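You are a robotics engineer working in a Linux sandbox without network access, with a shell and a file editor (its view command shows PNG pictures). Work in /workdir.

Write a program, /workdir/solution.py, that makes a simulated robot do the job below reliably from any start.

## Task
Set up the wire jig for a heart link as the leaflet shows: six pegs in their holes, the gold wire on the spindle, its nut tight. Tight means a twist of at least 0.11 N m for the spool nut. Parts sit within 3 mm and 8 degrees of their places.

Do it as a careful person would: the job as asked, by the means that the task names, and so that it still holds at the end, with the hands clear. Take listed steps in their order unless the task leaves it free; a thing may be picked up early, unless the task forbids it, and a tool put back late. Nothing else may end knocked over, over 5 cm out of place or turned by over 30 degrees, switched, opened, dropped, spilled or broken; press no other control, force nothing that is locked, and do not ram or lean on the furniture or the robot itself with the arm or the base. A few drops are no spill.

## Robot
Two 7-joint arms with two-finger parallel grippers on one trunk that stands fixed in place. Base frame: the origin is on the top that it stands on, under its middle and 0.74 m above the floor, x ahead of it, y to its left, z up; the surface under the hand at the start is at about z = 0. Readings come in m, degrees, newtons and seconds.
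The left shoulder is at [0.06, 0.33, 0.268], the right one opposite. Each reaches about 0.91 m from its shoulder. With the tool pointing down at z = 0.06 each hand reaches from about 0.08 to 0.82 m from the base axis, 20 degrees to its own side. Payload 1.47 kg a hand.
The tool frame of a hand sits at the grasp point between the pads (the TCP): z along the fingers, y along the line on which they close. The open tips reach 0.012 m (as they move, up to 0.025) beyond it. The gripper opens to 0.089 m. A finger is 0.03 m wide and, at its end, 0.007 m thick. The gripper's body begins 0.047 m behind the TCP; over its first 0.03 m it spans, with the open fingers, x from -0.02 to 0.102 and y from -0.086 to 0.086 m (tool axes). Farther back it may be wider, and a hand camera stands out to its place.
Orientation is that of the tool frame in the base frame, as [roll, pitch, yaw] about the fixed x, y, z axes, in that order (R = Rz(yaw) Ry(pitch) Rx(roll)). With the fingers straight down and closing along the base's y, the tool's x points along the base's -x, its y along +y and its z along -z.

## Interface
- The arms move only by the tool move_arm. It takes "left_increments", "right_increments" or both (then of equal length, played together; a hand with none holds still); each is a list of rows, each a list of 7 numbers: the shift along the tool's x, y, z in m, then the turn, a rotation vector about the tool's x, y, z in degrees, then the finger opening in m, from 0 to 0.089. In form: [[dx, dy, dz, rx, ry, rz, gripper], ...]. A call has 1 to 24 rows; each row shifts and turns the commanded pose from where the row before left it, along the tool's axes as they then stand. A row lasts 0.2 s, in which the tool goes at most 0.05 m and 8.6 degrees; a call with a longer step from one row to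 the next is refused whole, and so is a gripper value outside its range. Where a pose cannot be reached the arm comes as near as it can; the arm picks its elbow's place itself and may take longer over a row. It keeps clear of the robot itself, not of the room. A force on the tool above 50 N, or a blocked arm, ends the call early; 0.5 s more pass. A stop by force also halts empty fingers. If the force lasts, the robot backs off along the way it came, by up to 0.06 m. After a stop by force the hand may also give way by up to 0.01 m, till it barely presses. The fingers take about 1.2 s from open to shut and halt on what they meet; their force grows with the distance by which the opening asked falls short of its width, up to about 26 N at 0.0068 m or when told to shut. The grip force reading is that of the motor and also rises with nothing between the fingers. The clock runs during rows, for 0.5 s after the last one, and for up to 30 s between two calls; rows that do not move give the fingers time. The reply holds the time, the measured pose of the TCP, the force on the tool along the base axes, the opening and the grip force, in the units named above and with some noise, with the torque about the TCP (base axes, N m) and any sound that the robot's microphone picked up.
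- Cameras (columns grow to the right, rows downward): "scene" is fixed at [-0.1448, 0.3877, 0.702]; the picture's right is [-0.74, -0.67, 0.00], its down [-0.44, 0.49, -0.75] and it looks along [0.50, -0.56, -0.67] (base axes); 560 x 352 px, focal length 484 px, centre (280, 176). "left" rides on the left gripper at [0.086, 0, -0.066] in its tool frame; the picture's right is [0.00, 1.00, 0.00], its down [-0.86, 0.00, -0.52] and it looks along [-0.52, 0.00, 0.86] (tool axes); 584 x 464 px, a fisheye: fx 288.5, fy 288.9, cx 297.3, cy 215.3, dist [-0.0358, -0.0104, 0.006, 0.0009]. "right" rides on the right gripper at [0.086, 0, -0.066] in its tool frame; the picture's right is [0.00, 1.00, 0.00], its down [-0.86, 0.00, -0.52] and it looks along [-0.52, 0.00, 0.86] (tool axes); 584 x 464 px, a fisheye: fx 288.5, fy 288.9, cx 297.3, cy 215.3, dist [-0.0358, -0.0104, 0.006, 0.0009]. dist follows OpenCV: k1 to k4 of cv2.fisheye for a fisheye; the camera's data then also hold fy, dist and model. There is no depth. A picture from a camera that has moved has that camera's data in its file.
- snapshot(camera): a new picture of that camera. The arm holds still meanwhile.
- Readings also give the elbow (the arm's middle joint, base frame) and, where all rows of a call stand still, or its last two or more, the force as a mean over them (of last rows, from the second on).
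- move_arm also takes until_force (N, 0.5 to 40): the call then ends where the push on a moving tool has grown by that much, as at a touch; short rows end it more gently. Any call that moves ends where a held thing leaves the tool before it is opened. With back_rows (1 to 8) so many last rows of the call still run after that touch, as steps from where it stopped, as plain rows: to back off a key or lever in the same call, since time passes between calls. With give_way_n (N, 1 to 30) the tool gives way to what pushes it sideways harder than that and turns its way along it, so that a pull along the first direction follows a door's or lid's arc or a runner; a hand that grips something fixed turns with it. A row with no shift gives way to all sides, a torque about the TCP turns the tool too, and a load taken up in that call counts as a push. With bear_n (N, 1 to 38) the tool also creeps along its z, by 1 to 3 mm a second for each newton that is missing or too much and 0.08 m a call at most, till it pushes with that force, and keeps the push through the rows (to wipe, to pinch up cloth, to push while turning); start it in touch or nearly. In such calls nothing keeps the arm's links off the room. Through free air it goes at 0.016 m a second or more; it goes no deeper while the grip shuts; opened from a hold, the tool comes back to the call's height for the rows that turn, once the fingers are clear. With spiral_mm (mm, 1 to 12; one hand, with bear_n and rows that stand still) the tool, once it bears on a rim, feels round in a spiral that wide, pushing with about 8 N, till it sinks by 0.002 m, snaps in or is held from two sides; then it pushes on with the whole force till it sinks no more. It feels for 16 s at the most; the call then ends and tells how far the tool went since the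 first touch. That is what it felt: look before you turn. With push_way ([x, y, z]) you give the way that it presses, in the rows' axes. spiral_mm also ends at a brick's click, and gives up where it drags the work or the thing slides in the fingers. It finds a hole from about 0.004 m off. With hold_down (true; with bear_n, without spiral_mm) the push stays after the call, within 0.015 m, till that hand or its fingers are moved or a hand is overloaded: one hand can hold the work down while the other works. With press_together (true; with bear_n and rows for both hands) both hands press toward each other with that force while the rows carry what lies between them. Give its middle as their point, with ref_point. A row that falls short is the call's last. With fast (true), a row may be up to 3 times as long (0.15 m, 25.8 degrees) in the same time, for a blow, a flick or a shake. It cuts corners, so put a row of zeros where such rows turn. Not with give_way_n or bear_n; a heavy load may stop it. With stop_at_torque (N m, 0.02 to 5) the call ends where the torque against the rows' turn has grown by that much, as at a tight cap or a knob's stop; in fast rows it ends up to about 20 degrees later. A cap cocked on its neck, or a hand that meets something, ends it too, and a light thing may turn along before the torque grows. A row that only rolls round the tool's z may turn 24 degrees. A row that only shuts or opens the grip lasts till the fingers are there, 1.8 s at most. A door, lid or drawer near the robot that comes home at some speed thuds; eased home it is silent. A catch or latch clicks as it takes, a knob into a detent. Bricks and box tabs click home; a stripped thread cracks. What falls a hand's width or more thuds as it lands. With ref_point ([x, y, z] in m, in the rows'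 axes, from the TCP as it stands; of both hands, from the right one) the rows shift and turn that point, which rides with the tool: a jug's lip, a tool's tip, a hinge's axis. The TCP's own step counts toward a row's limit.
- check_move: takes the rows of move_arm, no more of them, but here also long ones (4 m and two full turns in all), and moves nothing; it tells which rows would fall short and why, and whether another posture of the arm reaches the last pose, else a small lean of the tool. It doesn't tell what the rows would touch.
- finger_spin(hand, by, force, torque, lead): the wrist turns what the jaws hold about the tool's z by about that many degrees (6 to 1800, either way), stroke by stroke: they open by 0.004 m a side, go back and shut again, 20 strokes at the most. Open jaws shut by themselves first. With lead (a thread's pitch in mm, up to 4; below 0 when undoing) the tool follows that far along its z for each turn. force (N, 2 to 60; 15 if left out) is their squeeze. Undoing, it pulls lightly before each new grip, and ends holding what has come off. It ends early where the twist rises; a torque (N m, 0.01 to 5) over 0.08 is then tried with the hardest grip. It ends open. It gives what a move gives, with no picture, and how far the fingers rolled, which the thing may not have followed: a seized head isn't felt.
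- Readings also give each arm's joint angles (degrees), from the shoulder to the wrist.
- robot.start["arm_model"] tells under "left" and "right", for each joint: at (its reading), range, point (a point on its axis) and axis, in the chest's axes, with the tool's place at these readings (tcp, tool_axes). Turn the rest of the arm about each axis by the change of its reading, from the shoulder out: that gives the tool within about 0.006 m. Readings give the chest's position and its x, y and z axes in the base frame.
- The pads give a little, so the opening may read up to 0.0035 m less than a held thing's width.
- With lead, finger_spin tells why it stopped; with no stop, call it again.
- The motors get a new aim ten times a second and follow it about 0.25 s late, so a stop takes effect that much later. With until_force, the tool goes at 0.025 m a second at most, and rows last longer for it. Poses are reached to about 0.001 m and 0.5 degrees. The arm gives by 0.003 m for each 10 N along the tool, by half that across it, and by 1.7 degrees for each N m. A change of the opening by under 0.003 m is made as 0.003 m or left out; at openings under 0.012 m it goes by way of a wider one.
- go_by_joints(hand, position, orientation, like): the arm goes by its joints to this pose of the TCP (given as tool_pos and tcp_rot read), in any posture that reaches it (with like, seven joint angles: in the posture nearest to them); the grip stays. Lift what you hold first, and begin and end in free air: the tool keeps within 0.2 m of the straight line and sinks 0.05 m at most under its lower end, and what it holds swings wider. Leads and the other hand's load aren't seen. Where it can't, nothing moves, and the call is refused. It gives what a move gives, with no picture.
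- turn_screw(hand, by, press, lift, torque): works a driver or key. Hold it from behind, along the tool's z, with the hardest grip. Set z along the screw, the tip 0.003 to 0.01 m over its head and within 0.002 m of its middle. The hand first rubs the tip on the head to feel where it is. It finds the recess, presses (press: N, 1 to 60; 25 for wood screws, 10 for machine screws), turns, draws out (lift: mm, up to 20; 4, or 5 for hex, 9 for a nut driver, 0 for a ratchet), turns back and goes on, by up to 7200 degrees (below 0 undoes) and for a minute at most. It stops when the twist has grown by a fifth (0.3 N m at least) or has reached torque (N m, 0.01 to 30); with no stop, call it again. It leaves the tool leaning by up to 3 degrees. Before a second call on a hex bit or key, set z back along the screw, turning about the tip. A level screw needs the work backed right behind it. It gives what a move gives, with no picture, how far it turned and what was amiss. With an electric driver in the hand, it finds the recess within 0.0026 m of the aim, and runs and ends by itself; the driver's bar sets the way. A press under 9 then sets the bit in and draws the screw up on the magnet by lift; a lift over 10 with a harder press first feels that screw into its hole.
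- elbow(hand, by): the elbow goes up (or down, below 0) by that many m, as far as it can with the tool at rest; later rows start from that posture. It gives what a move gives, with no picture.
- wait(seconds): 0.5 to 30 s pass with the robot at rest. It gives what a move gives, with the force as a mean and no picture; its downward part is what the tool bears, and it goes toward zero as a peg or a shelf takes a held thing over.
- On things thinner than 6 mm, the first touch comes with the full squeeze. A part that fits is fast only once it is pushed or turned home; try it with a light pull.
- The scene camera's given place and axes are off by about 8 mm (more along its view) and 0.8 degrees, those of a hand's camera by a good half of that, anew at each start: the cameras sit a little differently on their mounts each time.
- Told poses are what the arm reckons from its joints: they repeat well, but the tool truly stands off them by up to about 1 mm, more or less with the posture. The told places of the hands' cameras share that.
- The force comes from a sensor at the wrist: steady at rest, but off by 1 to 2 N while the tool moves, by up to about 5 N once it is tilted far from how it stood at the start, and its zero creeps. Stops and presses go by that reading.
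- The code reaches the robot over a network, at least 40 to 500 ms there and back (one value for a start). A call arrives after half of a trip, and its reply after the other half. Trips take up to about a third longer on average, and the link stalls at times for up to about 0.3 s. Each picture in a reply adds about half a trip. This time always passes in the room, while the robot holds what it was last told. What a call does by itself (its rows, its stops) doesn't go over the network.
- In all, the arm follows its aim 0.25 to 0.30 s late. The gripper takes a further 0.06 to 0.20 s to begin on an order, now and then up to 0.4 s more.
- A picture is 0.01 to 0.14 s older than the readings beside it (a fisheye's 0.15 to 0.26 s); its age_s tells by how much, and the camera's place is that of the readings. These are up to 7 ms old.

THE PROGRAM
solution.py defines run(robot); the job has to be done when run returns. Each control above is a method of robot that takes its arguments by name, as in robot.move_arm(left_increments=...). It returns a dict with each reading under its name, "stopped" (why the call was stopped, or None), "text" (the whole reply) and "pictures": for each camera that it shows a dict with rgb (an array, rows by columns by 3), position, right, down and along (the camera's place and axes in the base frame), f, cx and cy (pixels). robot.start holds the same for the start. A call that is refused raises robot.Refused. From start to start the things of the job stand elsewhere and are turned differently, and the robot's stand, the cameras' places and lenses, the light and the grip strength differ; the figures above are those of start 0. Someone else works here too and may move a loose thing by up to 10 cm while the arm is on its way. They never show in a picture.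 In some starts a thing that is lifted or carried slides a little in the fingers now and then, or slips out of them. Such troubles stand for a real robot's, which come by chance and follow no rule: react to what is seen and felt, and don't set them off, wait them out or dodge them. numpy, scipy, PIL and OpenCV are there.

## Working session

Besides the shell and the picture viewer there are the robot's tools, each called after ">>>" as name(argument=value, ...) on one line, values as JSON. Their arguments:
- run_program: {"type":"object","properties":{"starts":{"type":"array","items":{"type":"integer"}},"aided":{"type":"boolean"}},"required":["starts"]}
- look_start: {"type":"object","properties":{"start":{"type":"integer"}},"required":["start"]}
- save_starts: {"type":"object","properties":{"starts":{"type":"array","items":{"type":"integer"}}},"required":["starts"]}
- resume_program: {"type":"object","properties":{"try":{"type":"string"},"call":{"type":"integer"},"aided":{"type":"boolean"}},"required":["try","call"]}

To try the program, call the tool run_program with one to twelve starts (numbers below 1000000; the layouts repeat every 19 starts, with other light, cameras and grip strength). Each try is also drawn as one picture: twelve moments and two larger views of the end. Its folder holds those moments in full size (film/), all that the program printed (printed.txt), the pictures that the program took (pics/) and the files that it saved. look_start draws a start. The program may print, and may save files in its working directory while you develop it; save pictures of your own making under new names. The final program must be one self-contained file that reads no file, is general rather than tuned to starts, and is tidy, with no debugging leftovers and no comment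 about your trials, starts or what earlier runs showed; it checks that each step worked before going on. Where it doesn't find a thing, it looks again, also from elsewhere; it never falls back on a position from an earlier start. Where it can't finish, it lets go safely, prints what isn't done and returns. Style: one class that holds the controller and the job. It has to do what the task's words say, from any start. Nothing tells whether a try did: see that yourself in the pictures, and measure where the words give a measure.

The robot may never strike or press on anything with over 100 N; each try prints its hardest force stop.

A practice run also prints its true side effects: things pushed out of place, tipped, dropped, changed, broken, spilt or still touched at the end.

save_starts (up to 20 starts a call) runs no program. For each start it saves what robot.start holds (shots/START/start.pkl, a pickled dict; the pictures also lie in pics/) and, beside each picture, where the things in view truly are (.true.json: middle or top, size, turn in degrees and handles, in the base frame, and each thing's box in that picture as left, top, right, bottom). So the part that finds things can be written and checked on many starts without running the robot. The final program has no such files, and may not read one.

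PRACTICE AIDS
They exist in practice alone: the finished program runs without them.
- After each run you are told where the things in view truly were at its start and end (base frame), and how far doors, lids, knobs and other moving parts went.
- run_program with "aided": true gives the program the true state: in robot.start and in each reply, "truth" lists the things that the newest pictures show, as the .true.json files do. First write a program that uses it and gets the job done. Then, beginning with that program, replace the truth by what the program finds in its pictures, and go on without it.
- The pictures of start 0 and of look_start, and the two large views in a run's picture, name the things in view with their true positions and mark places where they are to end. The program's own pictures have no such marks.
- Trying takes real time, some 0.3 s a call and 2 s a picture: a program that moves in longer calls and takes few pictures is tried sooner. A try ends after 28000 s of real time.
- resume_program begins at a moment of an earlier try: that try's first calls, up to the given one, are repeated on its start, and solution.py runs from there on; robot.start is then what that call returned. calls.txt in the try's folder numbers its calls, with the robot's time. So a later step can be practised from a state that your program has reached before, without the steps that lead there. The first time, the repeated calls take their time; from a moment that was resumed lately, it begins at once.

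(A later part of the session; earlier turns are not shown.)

```bash
cd /workdir && wc -l src/*.py dev/*.py && cat src/p0.py
```

```text
   484 src/p0.py
   279 src/p1.py
   520 src/p2.py
    37 dev/col.py
    91 dev/collect.py
    36 dev/dv.py
    17 dev/exp.py
   108 dev/foot.py
    29 dev/kin.py
    18 dev/mkbench.py
    13 dev/moves.py
     9 dev/sheet.py
     9 dev/show.py
    12 dev/t1.py
    16 dev/t_bench.py
     9 dev/t_cal.py
    16 dev/t_cal2.py
    18 dev/t_fol.py
    11 dev/t_geo.py
    13 dev/t_leaf.py
    13 dev/t_leafs.py
    19 dev/t_near.py
    21 dev/t_slide.py
    33 dev/t_sur.py
    26 dev/t_tune.py
  1857 total
"""Sets up the wire jig for a heart link: six pegs, the spool of gold wire and its nut.

Lengths are in metres and angles in degrees. Parts are stacks of cylinders, found by colour and fitted to the edges
in the hand cameras' pictures. The jig is found by its holes, which also serve to calibrate those cameras.
"""
import collections
import functools
import itertools

import cv2
import numpy as np
from scipy.optimize import least_squares
from scipy.spatial.transform import Rotation

# Measured along a part's axis from the middle of its body: the body spans +-half and the pin lies below it.
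# Fingers take it by `depth` from the top, or up to `shank` from below when the other hand is to take over.
# Cylinders are (radius, from, to); the colours are those of the first ones.
Kind = collections.namedtuple("Kind", "name colours radius half pin bevel depth shank cylinders rings")
Part = collections.namedtuple("Part", "kind centre axis")
Step = collections.namedtuple("Step", "kind place entry push")
Grasp = collections.namedtuple("Grasp", "purpose hand position axes width gap")

LARGE = Kind("large peg", ("white",), 0.011, 0.008, 0.01, 0.00015, 0.012, -0.0095,
             ((0.011, -0.008, 0.008), (0.002, -0.018, -0.008)), ())
SLIM = Kind("slim peg", ("brass",), 0.004, 0.014, 0.01, 0.00035, 0.013, -0.003,
            ((0.004, -0.014, 0.014), (0.002, -0.024, -0.014)), ())
MEDIUM = Kind("medium peg", ("black",), 0.006, 0.011, 0.01, 0.00035, 0.014, -0.004,
              ((0.006, -0.011, 0.011), (0.002, -0.021, -0.011)), ())
SPOOL = Kind("spool", ("pink", "brass"), 0.026, 0.0195, 0.0, 0.00025, 0.02, -0.005,
             ((0.026, 0.0175, 0.0195), (0.0215, -0.0175, 0.0175), (0.026, -0.0195, -0.0175)), (0.0045, 0.0145))
NUT = Kind("spool nut", ("brass",), 0.0137, 0.0075, 0.0, 0.0002, 0.01, -0.003,
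           ((0.0136, -0.002, 0.0075), (0.009, -0.0075, -0.002)), (0.004,))
ROD = Kind("spindle", (), 0.004, 0.026, 0.0, 0.0, 0.0, 0.0, ((0.004, -0.026, 0.026),), ())

# Heights of the surfaces, and the jig in its own frame: the origin is the middle hole, the spindle lies toward -y.
MAT, RACK, PLATE, SPINDLE_TOP = 0.009, 0.021, 0.037, 0.089
PITCH, SPINDLE = 0.014, -0.094
HOLES = PITCH * np.array([(i, j, 0) for i in range(-3, 4) for j in range(-3, 4)])
PLATE_CORNERS = np.array([(-0.06, -0.127, 0), (0.06, -0.127, 0), (0.06, 0.063, 0), (-0.06, 0.063, 0)])

# The leaflet's steps in its order: where the part's middle ends up, the height at which it starts to go on, and how
# far it goes on by a push.
STEPS = (Step(LARGE, (PITCH, -PITCH, 0.008), PLATE, 0.01), Step(LARGE, (PITCH, PITCH, 0.008), PLATE, 0.01),
         Step(SLIM, (-PITCH, -PITCH, 0.014), PLATE, 0.01), Step(SLIM, (-PITCH, PITCH, 0.014), PLATE, 0.01),
         Step(MEDIUM, (3 * PITCH, 0, 0.011), PLATE, 0.01), Step(MEDIUM, (-3 * PITCH, 0, 0.011), PLATE, 0.01),
         Step(SPOOL, (0, SPINDLE, 0.0197), SPINDLE_TOP, 0.052), Step(NUT, (0, SPINDLE, 0.047), SPINDLE_TOP, 0.0044))
NUT_TORQUE, NUT_LEAD = 0.16, 1.25

UP = np.array([0.0, 0.0, 1.0])
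SIDE = {"left": 1, "right": -1}
OTHER = {"left": "right", "right": "left"}
SHOULDER = {hand: np.array([0.06, 0.33 * side, 0.268]) for hand, side in SIDE.items()}
PARKED_JOINTS = [-32, -32, 0, 145, 13, 75, -127]
OPEN, SHUT = 0.089, 0.0
HAND_OVER = np.array([0.37, 0.0, 0.24])
MOUNT = np.r_[0.086, 0, -0.066, Rotation.from_matrix([[0, -0.856, -0.517], [1, 0, 0], [0, -0.517, 0.856]]).as_rotvec()]
# Rounds of the survey: the hands' stations (x, each y to their own side, yaw), spare candidates and the least credit.
SWEEPS = (((0.33, (0.08, 0.26, 0.44), 90), 2, 1.1), ((0.25, (0.45, 0.15, 0.0), 135), 5, 0.95),
          ((0.35, (0.0, 0.17, 0.34, 0.51), 180), 8, 0.75))
MAT_TINT = np.array([-0.2, -0.05, 4.1])
MAP_CORNER, MAP_SHAPE = np.array([-0.05, -0.75]), (800, 1500)


# ---------------------------------------------------------------- geometry

def dot(a, b):
    return (a * b).sum(-1, keepdims=True)


def unit(v):
    return v / (np.linalg.norm(v, axis=-1, keepdims=True) + 1e-12)


def apart(a, b):
    return np.linalg.norm(a - b, axis=-1)


def angle_between(a, b):
    return np.degrees(np.arccos(np.clip(a @ b, -1, 1)))


def heading(v):
    return np.degrees(np.arctan2(v[1], v[0]))


def turn(axis, degrees):
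    return Rotation.from_rotvec(np.multiply(axis, degrees), degrees=True).as_matrix()


def pointing_down(yaw, lean=0.0):
    """Tool axes with the camera toward the robot at yaw 0; a lean above 0 raises the camera's side."""
    return turn(UP, yaw) @ turn([0, 1, 0], lean) @ np.diag([-1.0, 1.0, -1.0])


def placed(pose, points):
    return pose[:3] + np.asarray(points) @ turn(UP, pose[3]).T


def lattice(xs, ys, z):
    return np.stack(np.meshgrid(xs, ys, [z], indexing="ij"), -1)[:, :, 0]


def carried(held, position, axes):
    """A part given in the tool's frame, in the base frame."""
    return Part(held.kind, position + axes @ held.centre, axes @ held.axis)


def in_tool(part, position, axes):
    """A part in the tool's frame, as the closed pads centre it and square it."""
    flat, axis = np.array([1, 0, 1]), part.axis @ axes
    return Part(part.kind, (part.centre - position) @ axes * flat, unit(axis * (flat if abs(axis[1]) < 0.9 else 1 - flat)))


def tool_for(held, centre, axis, near_axes):
    """The tool pose nearest to near_axes that brings the held part to this centre and axis."""
    now = near_axes @ held.axis
    axes = turn(unit(np.cross(now, axis)), angle_between(now, axis)) @ near_axes
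    return centre - axes @ held.centre, axes


def rims(part):
    """Points round both ends of each of the part's cylinders."""
    across = unit(np.cross(part.axis, (0.3, 0.5, 0.7)))
    circle = Rotation.from_rotvec(np.arange(24)[:, None] * np.pi / 12 * part.axis).apply(across)
    return np.array([np.vstack([part.centre + height * part.axis + radius * circle for height in (low, high)])
                     for radius, low, high in part.kind.cylinders])


def underside(part):
    return rims(part)[..., 2].min()


# ---------------------------------------------------------------- the arms and their grippers

def winding(hand, position, axes, near=180.0):
    """How far the tool is turned from having its camera face the arm's base; the wrist's stops lie at 0 and 360."""
    _, _, z, w = Rotation.from_matrix(axes @ np.diag([-1.0, 1.0, -1.0])).as_quat()
    turned = 2 * np.degrees(np.arctan2(z, w)) - heading(position - SHOULDER[hand])
    return near + (turned - near + 180) % 360 - 180


def strain(hand, position, axes):
    """A cost that grows as the wrist nears its stops, its shoulder, the other arm or the end of its reach."""
    flange = position - 0.247 * axes[:, 2]
    along = (flange - SHOULDER[hand]) @ axes[:, 2]
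    wrist = np.hypot(along, apart(flange - SHOULDER[hand], along * axes[:, 2]) - 0.076)
    wound = abs(winding(hand, position, axes) - 180)
    room = min(apart(point[:2], SHOULDER[OTHER[hand]][:2]) for point in (position, flange))
    if wound > 168 or not 0.138 < wrist < 0.64 or room < 0.205:
        return np.inf
    return 60 * max(0.19 - wrist, 0) + 40 * max(wrist - 0.52, 0) + 0.08 * max(wound - 140, 0) + 60 * max(0.25 - room, 0)


def outward(hand, position, radius):
    radial = (position - SHOULDER[hand]) * (1, 1, 0)
    return position + unit(radial) * max(radius - np.linalg.norm(radial), 0)


def risen(hand, position, height):
    """The position raised to a height; close to its base the arm has to go outward as it rises."""
    rise = max(height - position[2], 0)
    return outward(hand, position + rise * UP, min(apart(position[:2], SHOULDER[hand][:2]) + 0.6 * rise, 0.17))


def way(hand, start, wound, goal, pace=0.045):
    """Poses a row apart from start to goal; the tool turns the way round that keeps the wrist off its stops."""
    (position, axes), (goal_position, goal_axes) = start, goal
    spin = winding(hand, *goal) + heading(goal_position - SHOULDER[hand]) - wound - heading(position - SHOULDER[hand])
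    swing = Rotation.from_matrix(axes.T @ turn(UP, -spin) @ goal_axes).as_rotvec(degrees=True)
    count = int(max(apart(position, goal_position) / pace, (abs(spin) + np.linalg.norm(swing)) / 8.4)) + 1
    return [(position + (goal_position - position) * share, turn(UP, spin * share) @ axes @ turn(swing, share))
            for share in np.linspace(0, 1, count + 1)]


def rows_through(poses, opening):
    return [np.r_[(b - a) @ a_axes, Rotation.from_matrix(a_axes.T @ b_axes).as_rotvec(degrees=True), opening].tolist()
            for (a, a_axes), (b, b_axes) in zip(poses, poses[1:])]


def tip_reach(gap):
    return np.sqrt(0.055 ** 2 - (gap / 2 - 0.009) ** 2) - 0.030


def gripper_boxes(gap):
    """Boxes in the tool's frame: fingertips, fingers and knuckles in pairs, then the body, the wrist and the camera."""
    half, tip, boxes = gap / 2, tip_reach(gap), []
    for x, y, behind, ahead in ((0.015, 0.008, 0.04, 0.0), (0.011, 0.016, 0.06, 0.016), (0.012, 0.042, 0.075, 0.04)):
        boxes.append([(-x, half, tip - behind), (x, half + y, tip - ahead)])
        boxes.append([(-x, -half - y, tip - behind), (x, -half, tip - ahead)])
    return np.array(boxes + [[(-0.025, -0.062, -0.085), (0.04, 0.062, -0.047)],
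                             [(-0.052, -0.062, -0.30), (0.045, 0.062, -0.075)],
                             [(0.04, -0.018, -0.11), (0.105, 0.018, -0.05)]])


@functools.lru_cache(maxsize=None)
def gripper_skin(gap):
    skin = []
    for k, (low, high) in enumerate(gripper_boxes(gap)):
        counts = np.ceil((high - low) / (0.003 if k < 2 else 0.007)).astype(int) + 1
        points = np.stack(np.meshgrid(*map(np.linspace, low, high, counts)), -1).reshape(-1, 3)
        skin.append(points[(np.isclose(points, low) | np.isclose(points, high)).any(1)])
    return np.vstack(skin)


def grips(part):
    """Ways to take a part so that it can be seated, or passed to the other hand: cost, purpose, tip, axes, width."""
    kind, centre, axis = part
    yaws = range(0, 360, 15) if abs(axis[2]) > 0.94 else (heading(axis), heading(axis) + 180)
    shank_width = 2 * max(radius for radius, low, _ in kind.cylinders if low < kind.shank)
    for yaw, lean in itertools.product(yaws, (0, -10, 10, -20, 20, -30, 30, 45, 60)):
        axes = pointing_down(yaw, lean)
        sideways, askew, along = axis @ axes
        cost = abs(lean) / 10 + 20 * abs(askew)
        if along < (-0.9999 if kind is NUT else -0.93):
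            for less in (0, 0.003):
                tip = centre + axis * (kind.half - kind.depth + less + 0.0075 * abs(sideways))
                yield cost + 700 * less, "seat", tip, axes, 2 * kind.radius
        shank = centre + axis * (kind.shank - 0.015 * abs(sideways))
        if along > 0.98:
            yield cost + 10, "pass", shank, axes, shank_width
        if sideways < -0.98:
            for depth in (0.008, 0.005, 0.003):
                yield cost + 13 - 300 * depth, "pass", shank + depth * axes[:, 2], axes, shank_width


def laying(held):
    """The cost of setting a held part down and the tool's lean for it: upright if it can be, else level or inverted."""
    upright, options = np.degrees(np.arctan2(held.axis[0], -held.axis[2])), []
    for turned, cost in ((0, 0), (90, 5), (-90, 5), (180, 8), (-180, 8)):
        lean = np.clip(upright + turned, -30, 60)
        left = abs(upright + turned - lean)
        options.append((cost + abs(lean) / 30 + left * (1 if held.kind.pin and not turned else 0.12), lean))
    return min(options)


def makeshift_grips(part):
    """Ways to take a part anyhow, so as to set it down where it can be taken better."""
    kind, centre, axis = part
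    hull = rims(part).reshape(-1, 3) - centre
    spine = axis * np.concatenate([np.linspace(low, high, 7) for radius, low, high in kind.cylinders
                                   if radius > kind.radius - 0.001])[:, None]
    for yaw, lean in itertools.product(range(0, 360, 15), (0, -15, 15, -30, 30, 45)):
        axes = pointing_down(heading(axis) + yaw, lean)
        askew, across, (x, _, z) = abs(axis @ axes[:, 1]), hull @ axes[:, 1], (spine @ axes).T
        cost = abs(lean) / 10 + 20 * askew * (1.15 - askew) + laying(in_tool(part, centre, axes))[0]
        for shift, depth in itertools.product((0, -0.007, 0.007, -0.0125, 0.0125), (0.008, 0.005, 0.003, -0.002, -0.008)):
            share = np.mean((abs(x - shift) < 0.0135) & (z < depth - 0.0015))
            if share > 0.25:
                tip = centre + axes @ (shift, (across.min() + across.max()) / 2, depth)
                yield cost + 6 * (1 - share) - 300 * depth + 250 * abs(shift), "move", tip, axes, np.ptp(across)


# ---------------------------------------------------------------- pictures

def project(view, points):
    ray = (points - view["eye"]) @ view["axes"]
    radius = np.hypot(ray[..., 0], ray[..., 1]) + 1e-12
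    angle = np.arctan2(radius, ray[..., 2])
    scale = angle * np.polyval(np.r_[view["dist"][::-1], 1.0], angle ** 2) / radius
    return ray[..., :2] * scale[..., None] * (view["f"], view["fy"]) + (view["cx"], view["cy"])


def sample(image, pixels, blend=cv2.INTER_LINEAR):
    flat = np.asarray(pixels, np.float32).reshape(-1, 2)
    values = cv2.remap(image, np.resize(flat, (len(flat) // 256 + 1, 256, 2)), None, blend)
    return values.reshape((-1,) + image.shape[2:])[:len(flat)].reshape(np.shape(pixels)[:-1] + image.shape[2:])


def seen(view, layer, points):
    return sample(view[layer], project(view, points))


def band(value, low, high, soft):
    return np.clip(np.minimum(value - low, high - value) / soft + 0.5, 0, 1)


def mounted(view, mount):
    return dict(view, eye=view["tool"] + view["tool_axes"] @ mount[:3],
                axes=view["tool_axes"] @ Rotation.from_rotvec(mount[3:6]).as_matrix())


def open_field(view):
    """The part of the picture that neither the gripper nor the lens's rim covers."""
    mask = np.zeros(view["rgb"].shape[:2], np.uint8)
    cv2.circle(mask, (int(view["cx"]), int(view["cy"])), 280, 1, -1)
    for box in gripper_boxes(view["gap"])[:7]:
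        points = np.array(list(itertools.product(*np.linspace(*box, 3).T)))
        pixels = project(view, view["tool"] + points @ view["tool_axes"].T)
        cv2.fillConvexPoly(mask, cv2.convexHull(pixels.astype(np.int32)), 0)
    return mask.astype(np.float32)


def prepared(picture, tool, tool_axes, gap, mount, mat_tint):
    """A picture with its camera's pose and a layer for each material. Colours are judged against the green mat."""
    view = mounted(dict(picture, tool=tool, tool_axes=tool_axes, gap=gap, floor=None), mount)
    view["colour"] = cv2.GaussianBlur(picture["rgb"].astype(np.float32), (0, 0), 0.6)
    view["red"], view["open"] = view["colour"][..., 0].copy(), open_field(view)
    red, green, blue = np.log(cv2.GaussianBlur(view["colour"], (0, 0), 0.6) + 6).transpose(2, 0, 1)
    tint = np.dstack([red - green, blue - (red + green) / 2, (red + green + blue) / 3])
    mat = tint[(tint[..., 0] < -0.11) & (abs(tint[..., 1] + 0.05) < 0.15) & (view["open"] > 0)]
    view["mat_tint"] = np.median(mat, axis=0) if len(mat) > 3000 else mat_tint
    red, blue, light = (tint - view["mat_tint"]).astype(np.float32).transpose(2, 0, 1)
    view["green"] = band(red, -0.1, 0.1, 0.04) * band(blue, -0.2, 0.15, 0.05)
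    view["wood"] = band(red, 0.28, 9, 0.04) * band(blue, -9, -0.12, 0.05)
    view["white"] = band(red + blue / 4, 0.15, 0.27, 0.04) * band(blue, -0.2, 0.15, 0.08) * band(light, 0, 9, 0.3)
    view["pink"] = band(red + blue / 4, 0.265, 0.4, 0.04) * band(blue, -0.16, 0.15, 0.06) * band(light, 0.1, 9, 0.3)
    view["black"] = band(red, 0.09, 0.32, 0.08) * band(blue, -0.2, 0.25, 0.1) * band(light, -9, 0, 0.3)
    view["brass"] = np.maximum(band(blue, -9, -0.6, 0.2), 0.7 * band(view["colour"][..., 1], 245, 999, 10))
    return view


def in_sight(view, points):
    """Whether the view shows these points, with neither the gripper nor the furniture in the way."""
    shown = seen(view, "open", points)
    if view["floor"] is None:
        return shown
    along = points + np.multiply.outer((0.001, 0.004, 0.009, 0.016, 0.025, 0.036), unit(view["eye"] - points))
    return shown * (height_at(view["floor"], along) < along[..., 2] + 0.001).all(0)


def consensus(views, layer, points):
    """A layer at these points, averaged over the views with most weight on the nearest."""
    weights = [in_sight(view, points) / apart(points, view["eye"]) ** 4 for view in views]
    return sum(w * seen(view, layer, points) for view, w in zip(views, weights)) / (sum(weights) + 5)


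# ---------------------------------------------------------------- the jig

def spots(view, points):
    """How much each of these points of the plate looks like a hole: dark, in a bright ring."""
    around = np.min([seen(view, "red", points + 0.005 * turn(UP, a)[0]) for a in range(0, 360, 60)], axis=0)
    return np.clip((around - seen(view, "red", points)) / (around + 10) * 2.5 - 0.25, 0, 1)


def hole_pixels(view, pose):
    """The middles of the holes near where this pose puts them, and which of them are clearly seen."""
    steps = np.arange(-18, 19) / 3000
    offsets = lattice(steps, steps, 0.0).reshape(-1, 3)
    radius = np.linalg.norm(offsets, axis=1)
    middles = placed(pose, HOLES)
    for window in (0.006, 0.006, 0.004, 0.004):
        patch = seen(view, "red", middles[:, None] + offsets)
        ring = patch[:, (radius > 0.0042) & (radius < 0.006)]
        level = np.median(ring, axis=1) + 1
        dark = np.clip((0.9 - patch / level[:, None]) / 0.4, 0, 1) * (radius < window)
        middles = middles + dark @ offsets / (dark.sum(1, keepdims=True) + 1e-6)
    width = 2 * np.sqrt(dark.sum(1) / np.pi) / 3000
    clean = (abs(width - 0.0053) < 0.0012) & (ring.std(1) < 0.15 * level) & (seen(view, "open", middles) > 0.9)
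    return project(view, middles), clean


def fit_jig(view, pose):
    """The pose (x, y, z, yaw) moved onto the holes in the view, and the number of holes that agree."""
    for _ in range(2):
        pixels, clean = hole_pixels(view, pose)
        if clean.sum() < 6:
            return pose, 0
        fit = least_squares(lambda x: (project(view, placed(x, HOLES)) - pixels)[clean].ravel(), pose,
                            loss="cauchy", f_scale=0.5, x_scale=[1e-3, 1e-3, 1e-3, 1])
        pose = fit.x
    return pose, int((np.hypot(*fit.fun.reshape(-1, 2).T) < 0.8).sum())


def jig_merit(view, pose):
    """The evidence for a pose from the plate's rim and from the holes."""
    ends = np.roll(PLATE_CORNERS, -1, 0)
    rim, across = np.linspace(PLATE_CORNERS, ends, 14)[1:-1], np.cross(unit(ends - PLATE_CORNERS), UP) * 0.004
    inner, outer, holes = placed(pose, rim - across), placed(pose, rim + across), placed(pose, HOLES)
    a, b = seen(view, "colour", inner), seen(view, "colour", outer)
    contrast = np.clip(4 * np.abs(a - b).max(-1) / (a.mean(-1) + 10), 0, 1)
    return (((contrast - 0.5) * seen(view, "open", inner) * seen(view, "open", outer)).sum()
            + ((spots(view, holes) - 0.3) * seen(view, "open", holes)).sum())


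def spot_jig(view):
    """The jig's pose, searched for in the whole view, or None."""
    step, size = 0.002, 260
    points = lattice(*(view["eye"][:2, None] + step * (np.arange(size) - size / 2)), PLATE)
    holes = cv2.dilate((spots(view, points) * seen(view, "open", points)).astype(np.float32), np.ones((2, 2)))
    holes, best = cv2.GaussianBlur(holes, (0, 0), 0.6), (0,)
    for yaw in range(0, 90, 2):
        votes = holes
        for way in turn(UP, yaw).T[:2, :2] * PITCH / step:
            votes = sum(cv2.warpAffine(votes, np.array([[1, 0, k * way[1]], [0, 1, k * way[0]]]), (size, size))
                        for k in range(-3, 4))
        best = max(best, (votes.max(), yaw, np.unravel_index(votes.argmax(), votes.shape)))
    if best[0] < 8:
        return None
    rough, _ = fit_jig(view, np.r_[points[best[2]] - (step / 2, step / 2, 0), best[1]])
    options = [np.r_[placed(rough, (i * PITCH, j * PITCH, 0)), rough[3] + quarter]
               for i in range(-2, 3) for j in range(-2, 3) for quarter in (0, 90, -180, -90)]
    pose, count = fit_jig(view, max(options, key=lambda option: jig_merit(view, option)))
    return pose if count >= 12 and jig_merit(view, pose) > 15 and abs(pose[2] - PLATE) < 0.015 else None


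def calibrated(views, mount):
    """The camera's place on its hand from views of the jig's holes, or None where these don't agree."""
    sightings = [(view, spot_jig(view)) for view in views]
    sightings = [(view, pose, *hole_pixels(view, pose)) for view, pose in sightings if pose is not None]
    if len(sightings) < 4:
        return None

    def errors(x):
        holes = placed((x[6], x[7], PLATE, x[8]), HOLES)
        return np.concatenate([(project(mounted(view, x), holes) - pixels)[clean].ravel()
                               for view, _, pixels, clean in sightings])

    fit = least_squares(errors, np.r_[mount, sightings[0][1][[0, 1, 3]]], loss="soft_l1", f_scale=0.3,
                        x_scale=[1e-3] * 3 + [1e-2] * 3 + [1e-3, 1e-3, 1])
    return fit.x[:6] if np.percentile(abs(fit.fun), 95) < 1.8 else None


# ---------------------------------------------------------------- the map of heights, in cells of a millimetre

def cells(points):
    return ((points[..., :2] - MAP_CORNER) * 1000)[..., ::-1]


def height_at(ground, points):
    return sample(ground, cells(points), cv2.INTER_NEAREST)


def build_up(ground, points, height):
    mask = np.zeros(MAP_SHAPE, np.uint8)
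    cv2.fillConvexPoly(mask, cv2.convexHull(np.round(cells(points)).astype(np.int32)), 1)
    np.maximum(ground, np.float32(height), out=ground, where=mask > 0)


def patches(mask, points):
    """The rectangles round the connected patches of a mask over these points, the largest first."""
    contours, _ = cv2.findContours(mask.astype(np.uint8), cv2.RETR_EXTERNAL, cv2.CHAIN_APPROX_SIMPLE)
    return [cv2.boxPoints(cv2.minAreaRect(points[c[:, 0, 1], c[:, 0, 0], :2].astype(np.float32)))
            for c in sorted(contours, key=cv2.contourArea, reverse=True)]


def furniture(views, jig):
    """The map of what stays: the board, the racks on it, the leaflet that leans back behind it and the robot's feet."""
    ground, views = np.zeros(MAP_SHAPE, np.float32), [dict(view, floor=None) for view in views]
    xs, ys = (corner + np.arange(size) / 1000 for corner, size in zip(MAP_CORNER, MAP_SHAPE))
    points = lattice(xs[::2], ys[::2], MAT)
    green = (consensus(views, "green", points) > 0.5).astype(np.uint8)
    board = patches(cv2.morphologyEx(green, cv2.MORPH_OPEN, np.ones((7, 7))), points)
    if not board:
        raise RuntimeError("the work board isn't seen")
    build_up(ground, board[0], MAT)
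    on_board = cv2.erode(ground[::2, ::2], np.ones((9, 9))) > 0
    off_jig = (abs((points - jig[:3]) @ turn(UP, jig[3]) - PLATE_CORNERS.mean(0))[..., :2] > (0.075, 0.11)).any(-1)
    wood = consensus(views, "wood", points + UP * (RACK - MAT)) * on_board * off_jig > 0.5
    for box in patches(cv2.morphologyEx(wood.astype(np.uint8), cv2.MORPH_OPEN, np.ones((6, 6))), points):
        if apart(box[0], box[2]) > 0.08:
            build_up(ground, box, RACK)
    foot = board[0][:, 0].max() + 0.012
    covered = consensus(views, "wood", lattice([foot + 0.035], ys, 0.0)) < 0.5
    covered = cv2.dilate(covered.astype(np.uint8), np.ones((1, 61)))
    np.maximum(ground, np.clip((xs[:, None] - foot) / np.tan(np.radians(25)), 0, 0.275) * covered, out=ground)
    circle = np.array([turn(UP, a)[0] for a in range(0, 360, 15)])
    for middle in SHOULDER.values():
        build_up(ground, middle + 0.065 * circle, 0.015)
        build_up(ground, middle + 0.05 * circle, 0.4)
    build_up(ground, 0.06 * circle, 0.4)
    return ground, foot


def widened(ground, millimetres):
    size = 2 * millimetres + 1
    return cv2.dilate(ground, cv2.getStructuringElement(cv2.MORPH_ELLIPSE, (size, size)))


def clearance(ground, position, axes, *gaps):
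    """The least height of the gripper above the ground."""
    points = position + np.vstack([gripper_skin(round(gap, 3)) for gap in gaps]) @ axes.T
    return (points[:, 2] - height_at(ground, points)).min()


def crowding(grounds, position, axes, *gaps):
    """A cost for little room round the gripper; grounds are the same map, widened more and more."""
    for ground, cost in zip(grounds, (np.inf, 5, 2, 0.7)):
        if clearance(ground, position, axes, *gaps) < 0.0008:
            return cost
    return 0.0


def margins(ground):
    return [widened(ground, millimetres) for millimetres in (1, 2, 4, 7)]
```

```bash
cd /workdir && cat src/p1.py
```

```text
# ---------------------------------------------------------------- the parts

def flanks(eye, centre, axis, radius):
    """Directions across the axis, toward the eye and sideways, and the angle at which the sight grazes the wall."""
    sight = eye - centre
    radial = sight - dot(sight, axis) * axis + 1e-9
    toward = unit(radial)
    return toward, np.cross(axis, toward), np.arccos(np.minimum(radius / dot(radial, toward), 1))


def hidden(eye, points, part):
    """Which of the points the part hides from the eye."""
    result, inset = np.zeros(len(points), bool), part.kind.bevel + 1e-4
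    start, sight = points - part.centre, eye - points
    height, climb = start @ part.axis, sight @ part.axis + 1e-9
    start, sight = start - height[:, None] * part.axis, sight - climb[:, None] * part.axis
    nearest = -(start * sight).sum(1) / ((sight * sight).sum(1) + 1e-12)
    for radius, low, high in part.kind.cylinders:
        crossings = np.array([low + inset - height, high - inset - height]) / climb
        enter, leave = np.clip(np.sort(crossings, axis=0), 0, 1)
        miss = np.linalg.norm(start + np.clip(nearest, enter, leave)[:, None] * sight, axis=1)
        result |= (leave > enter) & (miss < radius - inset)
    return result


def outline(view, part, others):
    """Points on the edges of the part that the view shows, with the directions of these edges."""
    points, ways = [], []
    kind, centre, axis = part
    facing = np.sign((view["eye"] - centre) @ axis) * kind.half
    for radius, low, high in kind.cylinders + tuple((ring, facing, facing) for ring in kind.rings):
        toward, across, graze = flanks(view["eye"], centre, axis, radius)
        angles = np.linspace(0, 2 * np.pi, int(min(radius * 3000 + 4, 48)), endpoint=False)[:, None]
        bevel = kind.bevel * (high > low)
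        for height in sorted({low + bevel, high - bevel}):
            points.append(centre + height * axis
                          + (radius - bevel) * (np.cos(angles) * toward + np.sin(angles) * across))
            ways.append(np.cos(angles) * across - np.sin(angles) * toward)
        heights = np.arange(low + 0.001, high - 0.0005, 0.002)[:, None]
        for angle in (graze, -graze):
            points.append(centre + heights * axis + radius * (np.cos(angle) * toward + np.sin(angle) * across))
            ways.append(np.tile(axis, (len(heights), 1)))
    points, ways = np.vstack(points), np.vstack(ways)
    shown = in_sight(view, points) > 0.9
    for thing in (part, *others):
        if apart(thing.centre, centre) < 0.09:
            shown &= ~hidden(view["eye"], points, thing)
    return points[shown], ways[shown]


def edges(view, points, ways, reach):
    """Across each outline point: the normal in the picture, the distance to the edge found, and its clearness."""
    pixels = project(view, points)
    tangent = unit(project(view, points + 1e-4 * ways) - pixels)
    normal = tangent[:, ::-1] * (-1, 1)
    steps = np.arange(-reach - 1.5, reach + 1.6, 0.5)
    profile = sum(sample(view["colour"], (pixels + k * tangent)[:, None] + steps[:, None] * normal[:, None])
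                  for k in (-1, 0, 1)) / 3
    slope = apart(profile[:, 4:], profile[:, :-4])
    steps, rows = steps[2:-2], np.arange(len(points))
    best = np.argmax((slope * np.exp(-(steps / reach) ** 2))[:, 1:-1], axis=1) + 1
    before, peak, after = (slope[rows, best + k] for k in (-1, 0, 1))
    offset = steps[best] + 0.5 * np.clip((before - after) / (2 * np.minimum(before - 2 * peak + after, -1e-6)), -2, 2)
    return normal, offset, np.clip((peak - 2) / (3 + 0.1 * profile.mean((1, 2))), 0, 1)


def fitted(views, part, others, spread, frame=np.eye(3), reaches=(6, 5, 4, 3, 2, 2)):
    """The part moved onto the edges in the views; spread is its freedom along (mm) and about the axes of frame."""
    total, prior = np.zeros(6), np.diag(np.r_[np.divide(spread[:3], 1000), np.radians(spread[3:])] ** -2.0)
    for reach in reaches:
        stiffness, pull = prior.copy(), -prior @ total
        for view in views:
            points, ways = outline(view, part, others)
            if len(points) < 8:
                continue
            normal, offset, clear = edges(view, points, ways, reach)
            moves = [np.broadcast_to(axis, points.shape) for axis in frame.T]
            moves += [np.cross(axis, points - part.centre) for axis in frame.T]
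            slopes = dot(project(view, points + 1e-4 * np.array(moves)) - project(view, points), normal)[..., 0] * 1e4
            weighted = slopes * clear / (1 + (offset / (0.35 * reach)) ** 2)
            stiffness += weighted @ slopes.T
            pull += weighted @ offset
        step = np.linalg.solve(stiffness, pull)
        total += step
        part = Part(part.kind, part.centre + frame @ step[:3], Rotation.from_rotvec(frame @ step[3:]).apply(part.axis))
    return part


def hits(views, part, others):
    """For each point of the part's outline, how well it lies on an edge: 0 to 1."""
    found = [np.zeros(1)]
    for view in views:
        points, ways = outline(view, part, others)
        if len(points) >= 8:
            _, offset, clear = edges(view, points, ways, 2)
            found.append(clear * np.exp(-(offset / 1.3) ** 2))
    return np.concatenate(found)


def evidence(views, part, others):
    return (hits(views, part, others) - 0.4).sum()


def silhouettes(view, cylinder, centres, axes, grown):
    """Sixteen pixels round this cylinder of each of many parts, with the cylinder grown or shrunk by a margin."""
    centres, axes = centres[:, None], axes[:, None]
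    radius, low, high = np.add(cylinder, (grown, -grown, grown))
    toward, across, graze = flanks(view["eye"], centres, axes, radius)
    arc, side = np.linspace(-0.8, 0.8, 5)[:, None], np.array([[-0.5], [0.0], [0.5]])
    angles = np.concatenate([graze * arc, np.pi + (np.pi - graze) * arc, graze + 0 * side, -graze + 0 * side], axis=1)
    heights = (high + low) / 2 + (high - low) / 2 * np.r_[[[-1]] * 5, [[1]] * 5, side, side]
    heights = heights * np.where(dot(view["eye"] - centres, axes) > 0, 1, -1)
    return project(view, centres + heights * axes + radius * (np.cos(angles) * toward + np.sin(angles) * across))


def likeness(views, kind, centres, axes, margin):
    """How well parts at these poses stand out in the colours of their kind: 0 to 1."""
    total, weight = np.zeros((2, len(kind.colours), len(centres))) + [[[0]], [[0.02]]]
    for view, (k, colour) in itertools.product(views, enumerate(kind.colours)):
        inner, outer = (silhouettes(view, kind.cylinders[k], centres, axes, sign * margin) for sign in (-1, 1))
        nearness = in_sight(view, centres) * (0.25 / apart(centres, view["eye"])) ** 4 / 16
        shown = sample(view["open"], inner) * sample(view["open"], outer) * nearness[:, None]
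        a, b = sample(view["colour"], inner), sample(view["colour"], outer)
        contrast = np.clip(apart(a, b) / (4 + 0.15 * (a + b).mean(-1)), 0, 1)
        a, b = sample(view[colour], inner), sample(view[colour], outer)
        total[k] += (shown * (0.4 * contrast + 0.2 * a + 0.4 * np.maximum(a - b, 0))).sum(1)
        weight[k] += shown.sum(1)
    return (total / weight).max(0)


def credit(views, part, others):
    """Outline and colour together: 0 to 2."""
    return hits(views, part, others).mean() + likeness(views, part.kind, part.centre[None], part.axis[None], 0.002)[0]


def resting_height(kind, axis, level):
    """The height of a part's middle over a surface; in a rack or the plate an upright peg has its pin in a hole."""
    standing = max(radius * np.hypot(axis[0], axis[1]) - min(low * axis[2], high * axis[2])
                   for radius, low, high in kind.cylinders)
    return level + np.where((axis[2] > 0.999) & (level > RACK - 0.002), kind.half, standing)


def seeds(views, kind, ground, points, count):
    """Rough poses over these points where something of the kind's colour and size stands out most."""
    places, axes, found = [], [], []
    levels = height_at(ground, points)
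    coloured = np.max([consensus(views, colour, points + UP * (levels + share * (2 * kind.half + kind.pin))[..., None])
                       for colour in kind.colours for share in (0.2, 0.8)], axis=0) > 0.3
    near = cv2.dilate(coloured.astype(np.uint8), np.ones((5, 5))) * (height_at(views[0]["floor"], points) < 0.04) > 0
    points, levels = points[near], levels[near]
    for axis in (UP, -UP, *turn(UP, 0)[:2], *turn(UP, 45)[:2]):
        centres = points + UP * resting_height(kind, axis, levels)[:, None]
        face = int(kind is SPOOL and not axis[2])
        middles = centres + axis * np.mean(kind.cylinders[face][1:])
        centres = centres[np.maximum(*(consensus(views, kind.colours[face], middles + (0, y * kind.radius, 0))
                                       for y in (0, 0.7))) > 0.35]
        places.append(centres)
        axes.append(np.tile(axis, (len(centres), 1)))
    places, axes = np.vstack(places), np.vstack(axes)
    merit = likeness(views, kind, places, axes, min(0.6 * kind.radius, 0.004))
    while len(found) < count and merit.max(initial=0) > 0.35:
        found.append(Part(kind, places[merit.argmax()], axes[merit.argmax()]))
        merit[apart(places[:, :2], found[-1].centre[:2]) < kind.radius + kind.half + 0.002] = 0
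    return found


def settled(views, part, others, levels):
    """The part fitted onto one of the levels; where it is nearly upright or level, it is made exactly so."""
    tilt = angle_between(part.axis * np.sign(part.axis[2]), UP)
    if 7 < tilt < 82:
        return fitted(views, part, others, (10, 10, 0.6, 10, 10, 10), reaches=(4, 3, 2, 2))
    axis = unit(part.axis * ((0, 0, 1) if tilt < 45 else (1, 1, 0)))
    height = min(resting_height(part.kind, axis, levels), key=lambda z: abs(z - part.centre[2]))
    centre = np.r_[part.centre[:2], height if abs(height - part.centre[2]) < 0.004 else part.centre[2]]
    return fitted(views, Part(part.kind, centre, axis), others, (10, 10, 0.1, 0.001, 0.001, 10),
                  reaches=(6, 5, 4, 3, 2, 2)[2 * (part.kind.radius < 0.01):])


def oddness(part, ground, levels):
    """How unlikely a part is to rest so: afloat, on a narrow head, or leaning with nothing to lean on."""
    kind, centre, axis = part
    span, tilt = np.linspace(-1, 1, 7) * (kind.radius + kind.half), angle_between(axis, UP)
    propped = height_at(ground, centre + lattice(span, span, 0.0)).max() > underside(part) + 0.005
    if tilt < 1 or abs(tilt - 90) < 1:
        cost = tilt / 30
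    elif tilt > 179:
        cost = 5 + 10 * max(kind.half / kind.radius - 1, 0)
    else:
        cost = 4 if kind is LARGE and 40 < tilt < 56 else 9 if propped else 25
    return cost + 1500 * max(abs(centre[2] - resting_height(kind, axis, levels)).min() - 0.0015, 0)


def loose_evidence(views, part, others):
    """The evidence for a pose when each view is allowed its own small error."""
    return sum(evidence([view], fitted([view], part, others, (0.2, 0.2, 0.01, 0.01, 0.01, 0.01), reaches=(2,)), others)
               for view in views)


def posed(views, guess, ground, others, trust=0):
    """The pose near the guess that explains the views best: upright, on its head, lying or leaning."""
    kind, seed, _ = guess
    leaning = [turn(UP, yaw) @ turn([0, 1, 0], tilt) @ UP for tilt, step in ((20, 60), (45, 30), (68, 24))
               for yaw in range(0, 360, step)]
    attitudes = [UP, -UP] + [turn(UP, yaw)[0] for yaw in range(0, 180, 15)] + leaning
    span = np.linspace(-1, 1, 5) * (kind.radius + 0.006)
    levels = np.unique(height_at(ground, seed + lattice(span, span, 0.0)).round(3))[:3]
    axes = np.repeat(attitudes, len(levels), axis=0)
    heights = np.concatenate([resting_height(kind, axis, levels) for axis in attitudes])
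    sight = seed - views[0]["eye"]
    centres = seed + (heights[:, None] - seed[2]) / sight[2] * sight
    steps = lattice((-1, 0, 1), (-1, 0, 1), 0.0).reshape(-1, 3)
    for size in max(kind.radius, 0.008) * np.array([0.45, 0.35, 0.22, 0.12]):
        trials = centres[:, None] + size * steps
        merit = likeness(views, kind, trials.reshape(-1, 3), np.repeat(axes, len(steps), axis=0),
                         min(size, 0.6 * kind.radius)).reshape(len(axes), -1)
        centres = trials[np.arange(len(axes)), merit.argmax(1)]
    ranked = np.argsort(-merit.max(1))
    options = [guess] + [Part(kind, centres[k], axes[k]) for k in np.flatnonzero(abs(axes[:, 2]) == 1)]
    options += [Part(kind, centres[k], sign * axes[k]) for k in ranked[axes[ranked, 2] == 0][:2] for sign in (1, -1)]
    options += [fitted(views, Part(kind, centres[k], sign * axes[k]), others, (10, 10, 1, 12, 12, 12))
                for k in ranked[:3] for sign in (1, -1)]
    options = [settled(views, option, others, levels) for option in options]
    _, centres, axes = zip(*options)
    scores = 25 * len(views) * likeness(views, kind, np.array(centres), np.array(axes), 0.0015)
    scores += [loose_evidence(views, option, others) - oddness(option, ground, levels) for option in options]
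    scores[0] += trust
    best = options[np.argmax(scores)]
    return best._replace(axis=-best.axis) if kind is SPOOL and best.axis[2] < 0 else best


def overlap(a, b):
    """Whether two parts would take up the same room."""
    def enters(one, other):
        margin, offset = 0.6 * min(one.kind.radius, one.kind.half), one.centre - other.centre
        return (abs(offset @ other.axis) < other.kind.half + margin
                and np.linalg.norm(np.cross(offset, other.axis)) < other.kind.radius + margin)
    return enters(a, b) or enters(b, a)


def search(views, kind, ground, points, others, count):
    """Candidates for a part of this kind over these points, each with its credit, the most certain first.

    Credit is taken off for standing beyond the board, where the leaflet's pictures and the robot look like parts,
    and for touching a part of the same colour, whose rim may be all that is seen.
    """
    found, kept = [], []
    for seed in seeds(views, kind, ground, points, count):
        showing = [view for view in views if in_sight(view, seed.centre[None])[0] > 0]
        nearest = sorted(showing, key=lambda view: apart(view["eye"], seed.centre))[:3]
        if nearest:
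            part = posed(nearest, seed, ground, others)
            level = height_at(nearest[0]["floor"], part.centre[None])[0]
            astray = abs(level - np.array([MAT, RACK, PLATE])).min() > 1e-5
            touching = any(other.kind is not kind and set(other.kind.colours) & set(kind.colours) and
                           apart(other.centre[:2], part.centre[:2]) < other.kind.radius + 0.006 for other in others)
            found.append((credit(nearest, part, others) - 0.3 * astray - 0.3 * touching, part))
    for value, part in sorted(found, key=lambda entry: -entry[0]):
        if not any(overlap(part, other) for other in (*others, *(other for _, other in kept))):
            kept.append((value, part))
    return kept


def followed(view, part):
    """A held part fitted to the view. That tells depth poorly, so the part is held to the likeliest ways of sliding."""
    closing = view["tool_axes"][:, 1]
    frame = np.column_stack([np.cross(closing, part.axis), closing, part.axis])
    trials = [((across, 0, 0), 0, (2, 0.5, 0.05, 0.3, 0.3, 0.3), 0) for across in (0, -0.003, 0.003)]
    trials += [((0, 0, along), 0, (0.05, 0.5, 2, 0.3, 0.3, 0.3), 1) for along in (-0.002, -0.005, -0.008)]
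    trials += [((0, 0, along), tilt, (3, 0.5, 3, 0.3, 10, 0.3), 14) for along in (0, -0.005) for tilt in (0, -15, 15)]
    options = []
    for shift, tilt, spread, cost in trials:
        start = Part(part.kind, part.centre + frame @ shift, turn(closing, tilt) @ part.axis)
        option = fitted([view], start, [], spread, frame, (4, 3, 2, 2))
        across, _, along = (option.centre - part.centre) @ frame * 1000
        cost += np.clip(3 * (abs(across) - 1), 0, 6) + np.clip(3 * along, 0, 6) + 0.5 * max(-along - 2, 0)
        options.append((evidence([view], option, []) - cost, option))
    return max(options, key=lambda option: option[0])[1]
```

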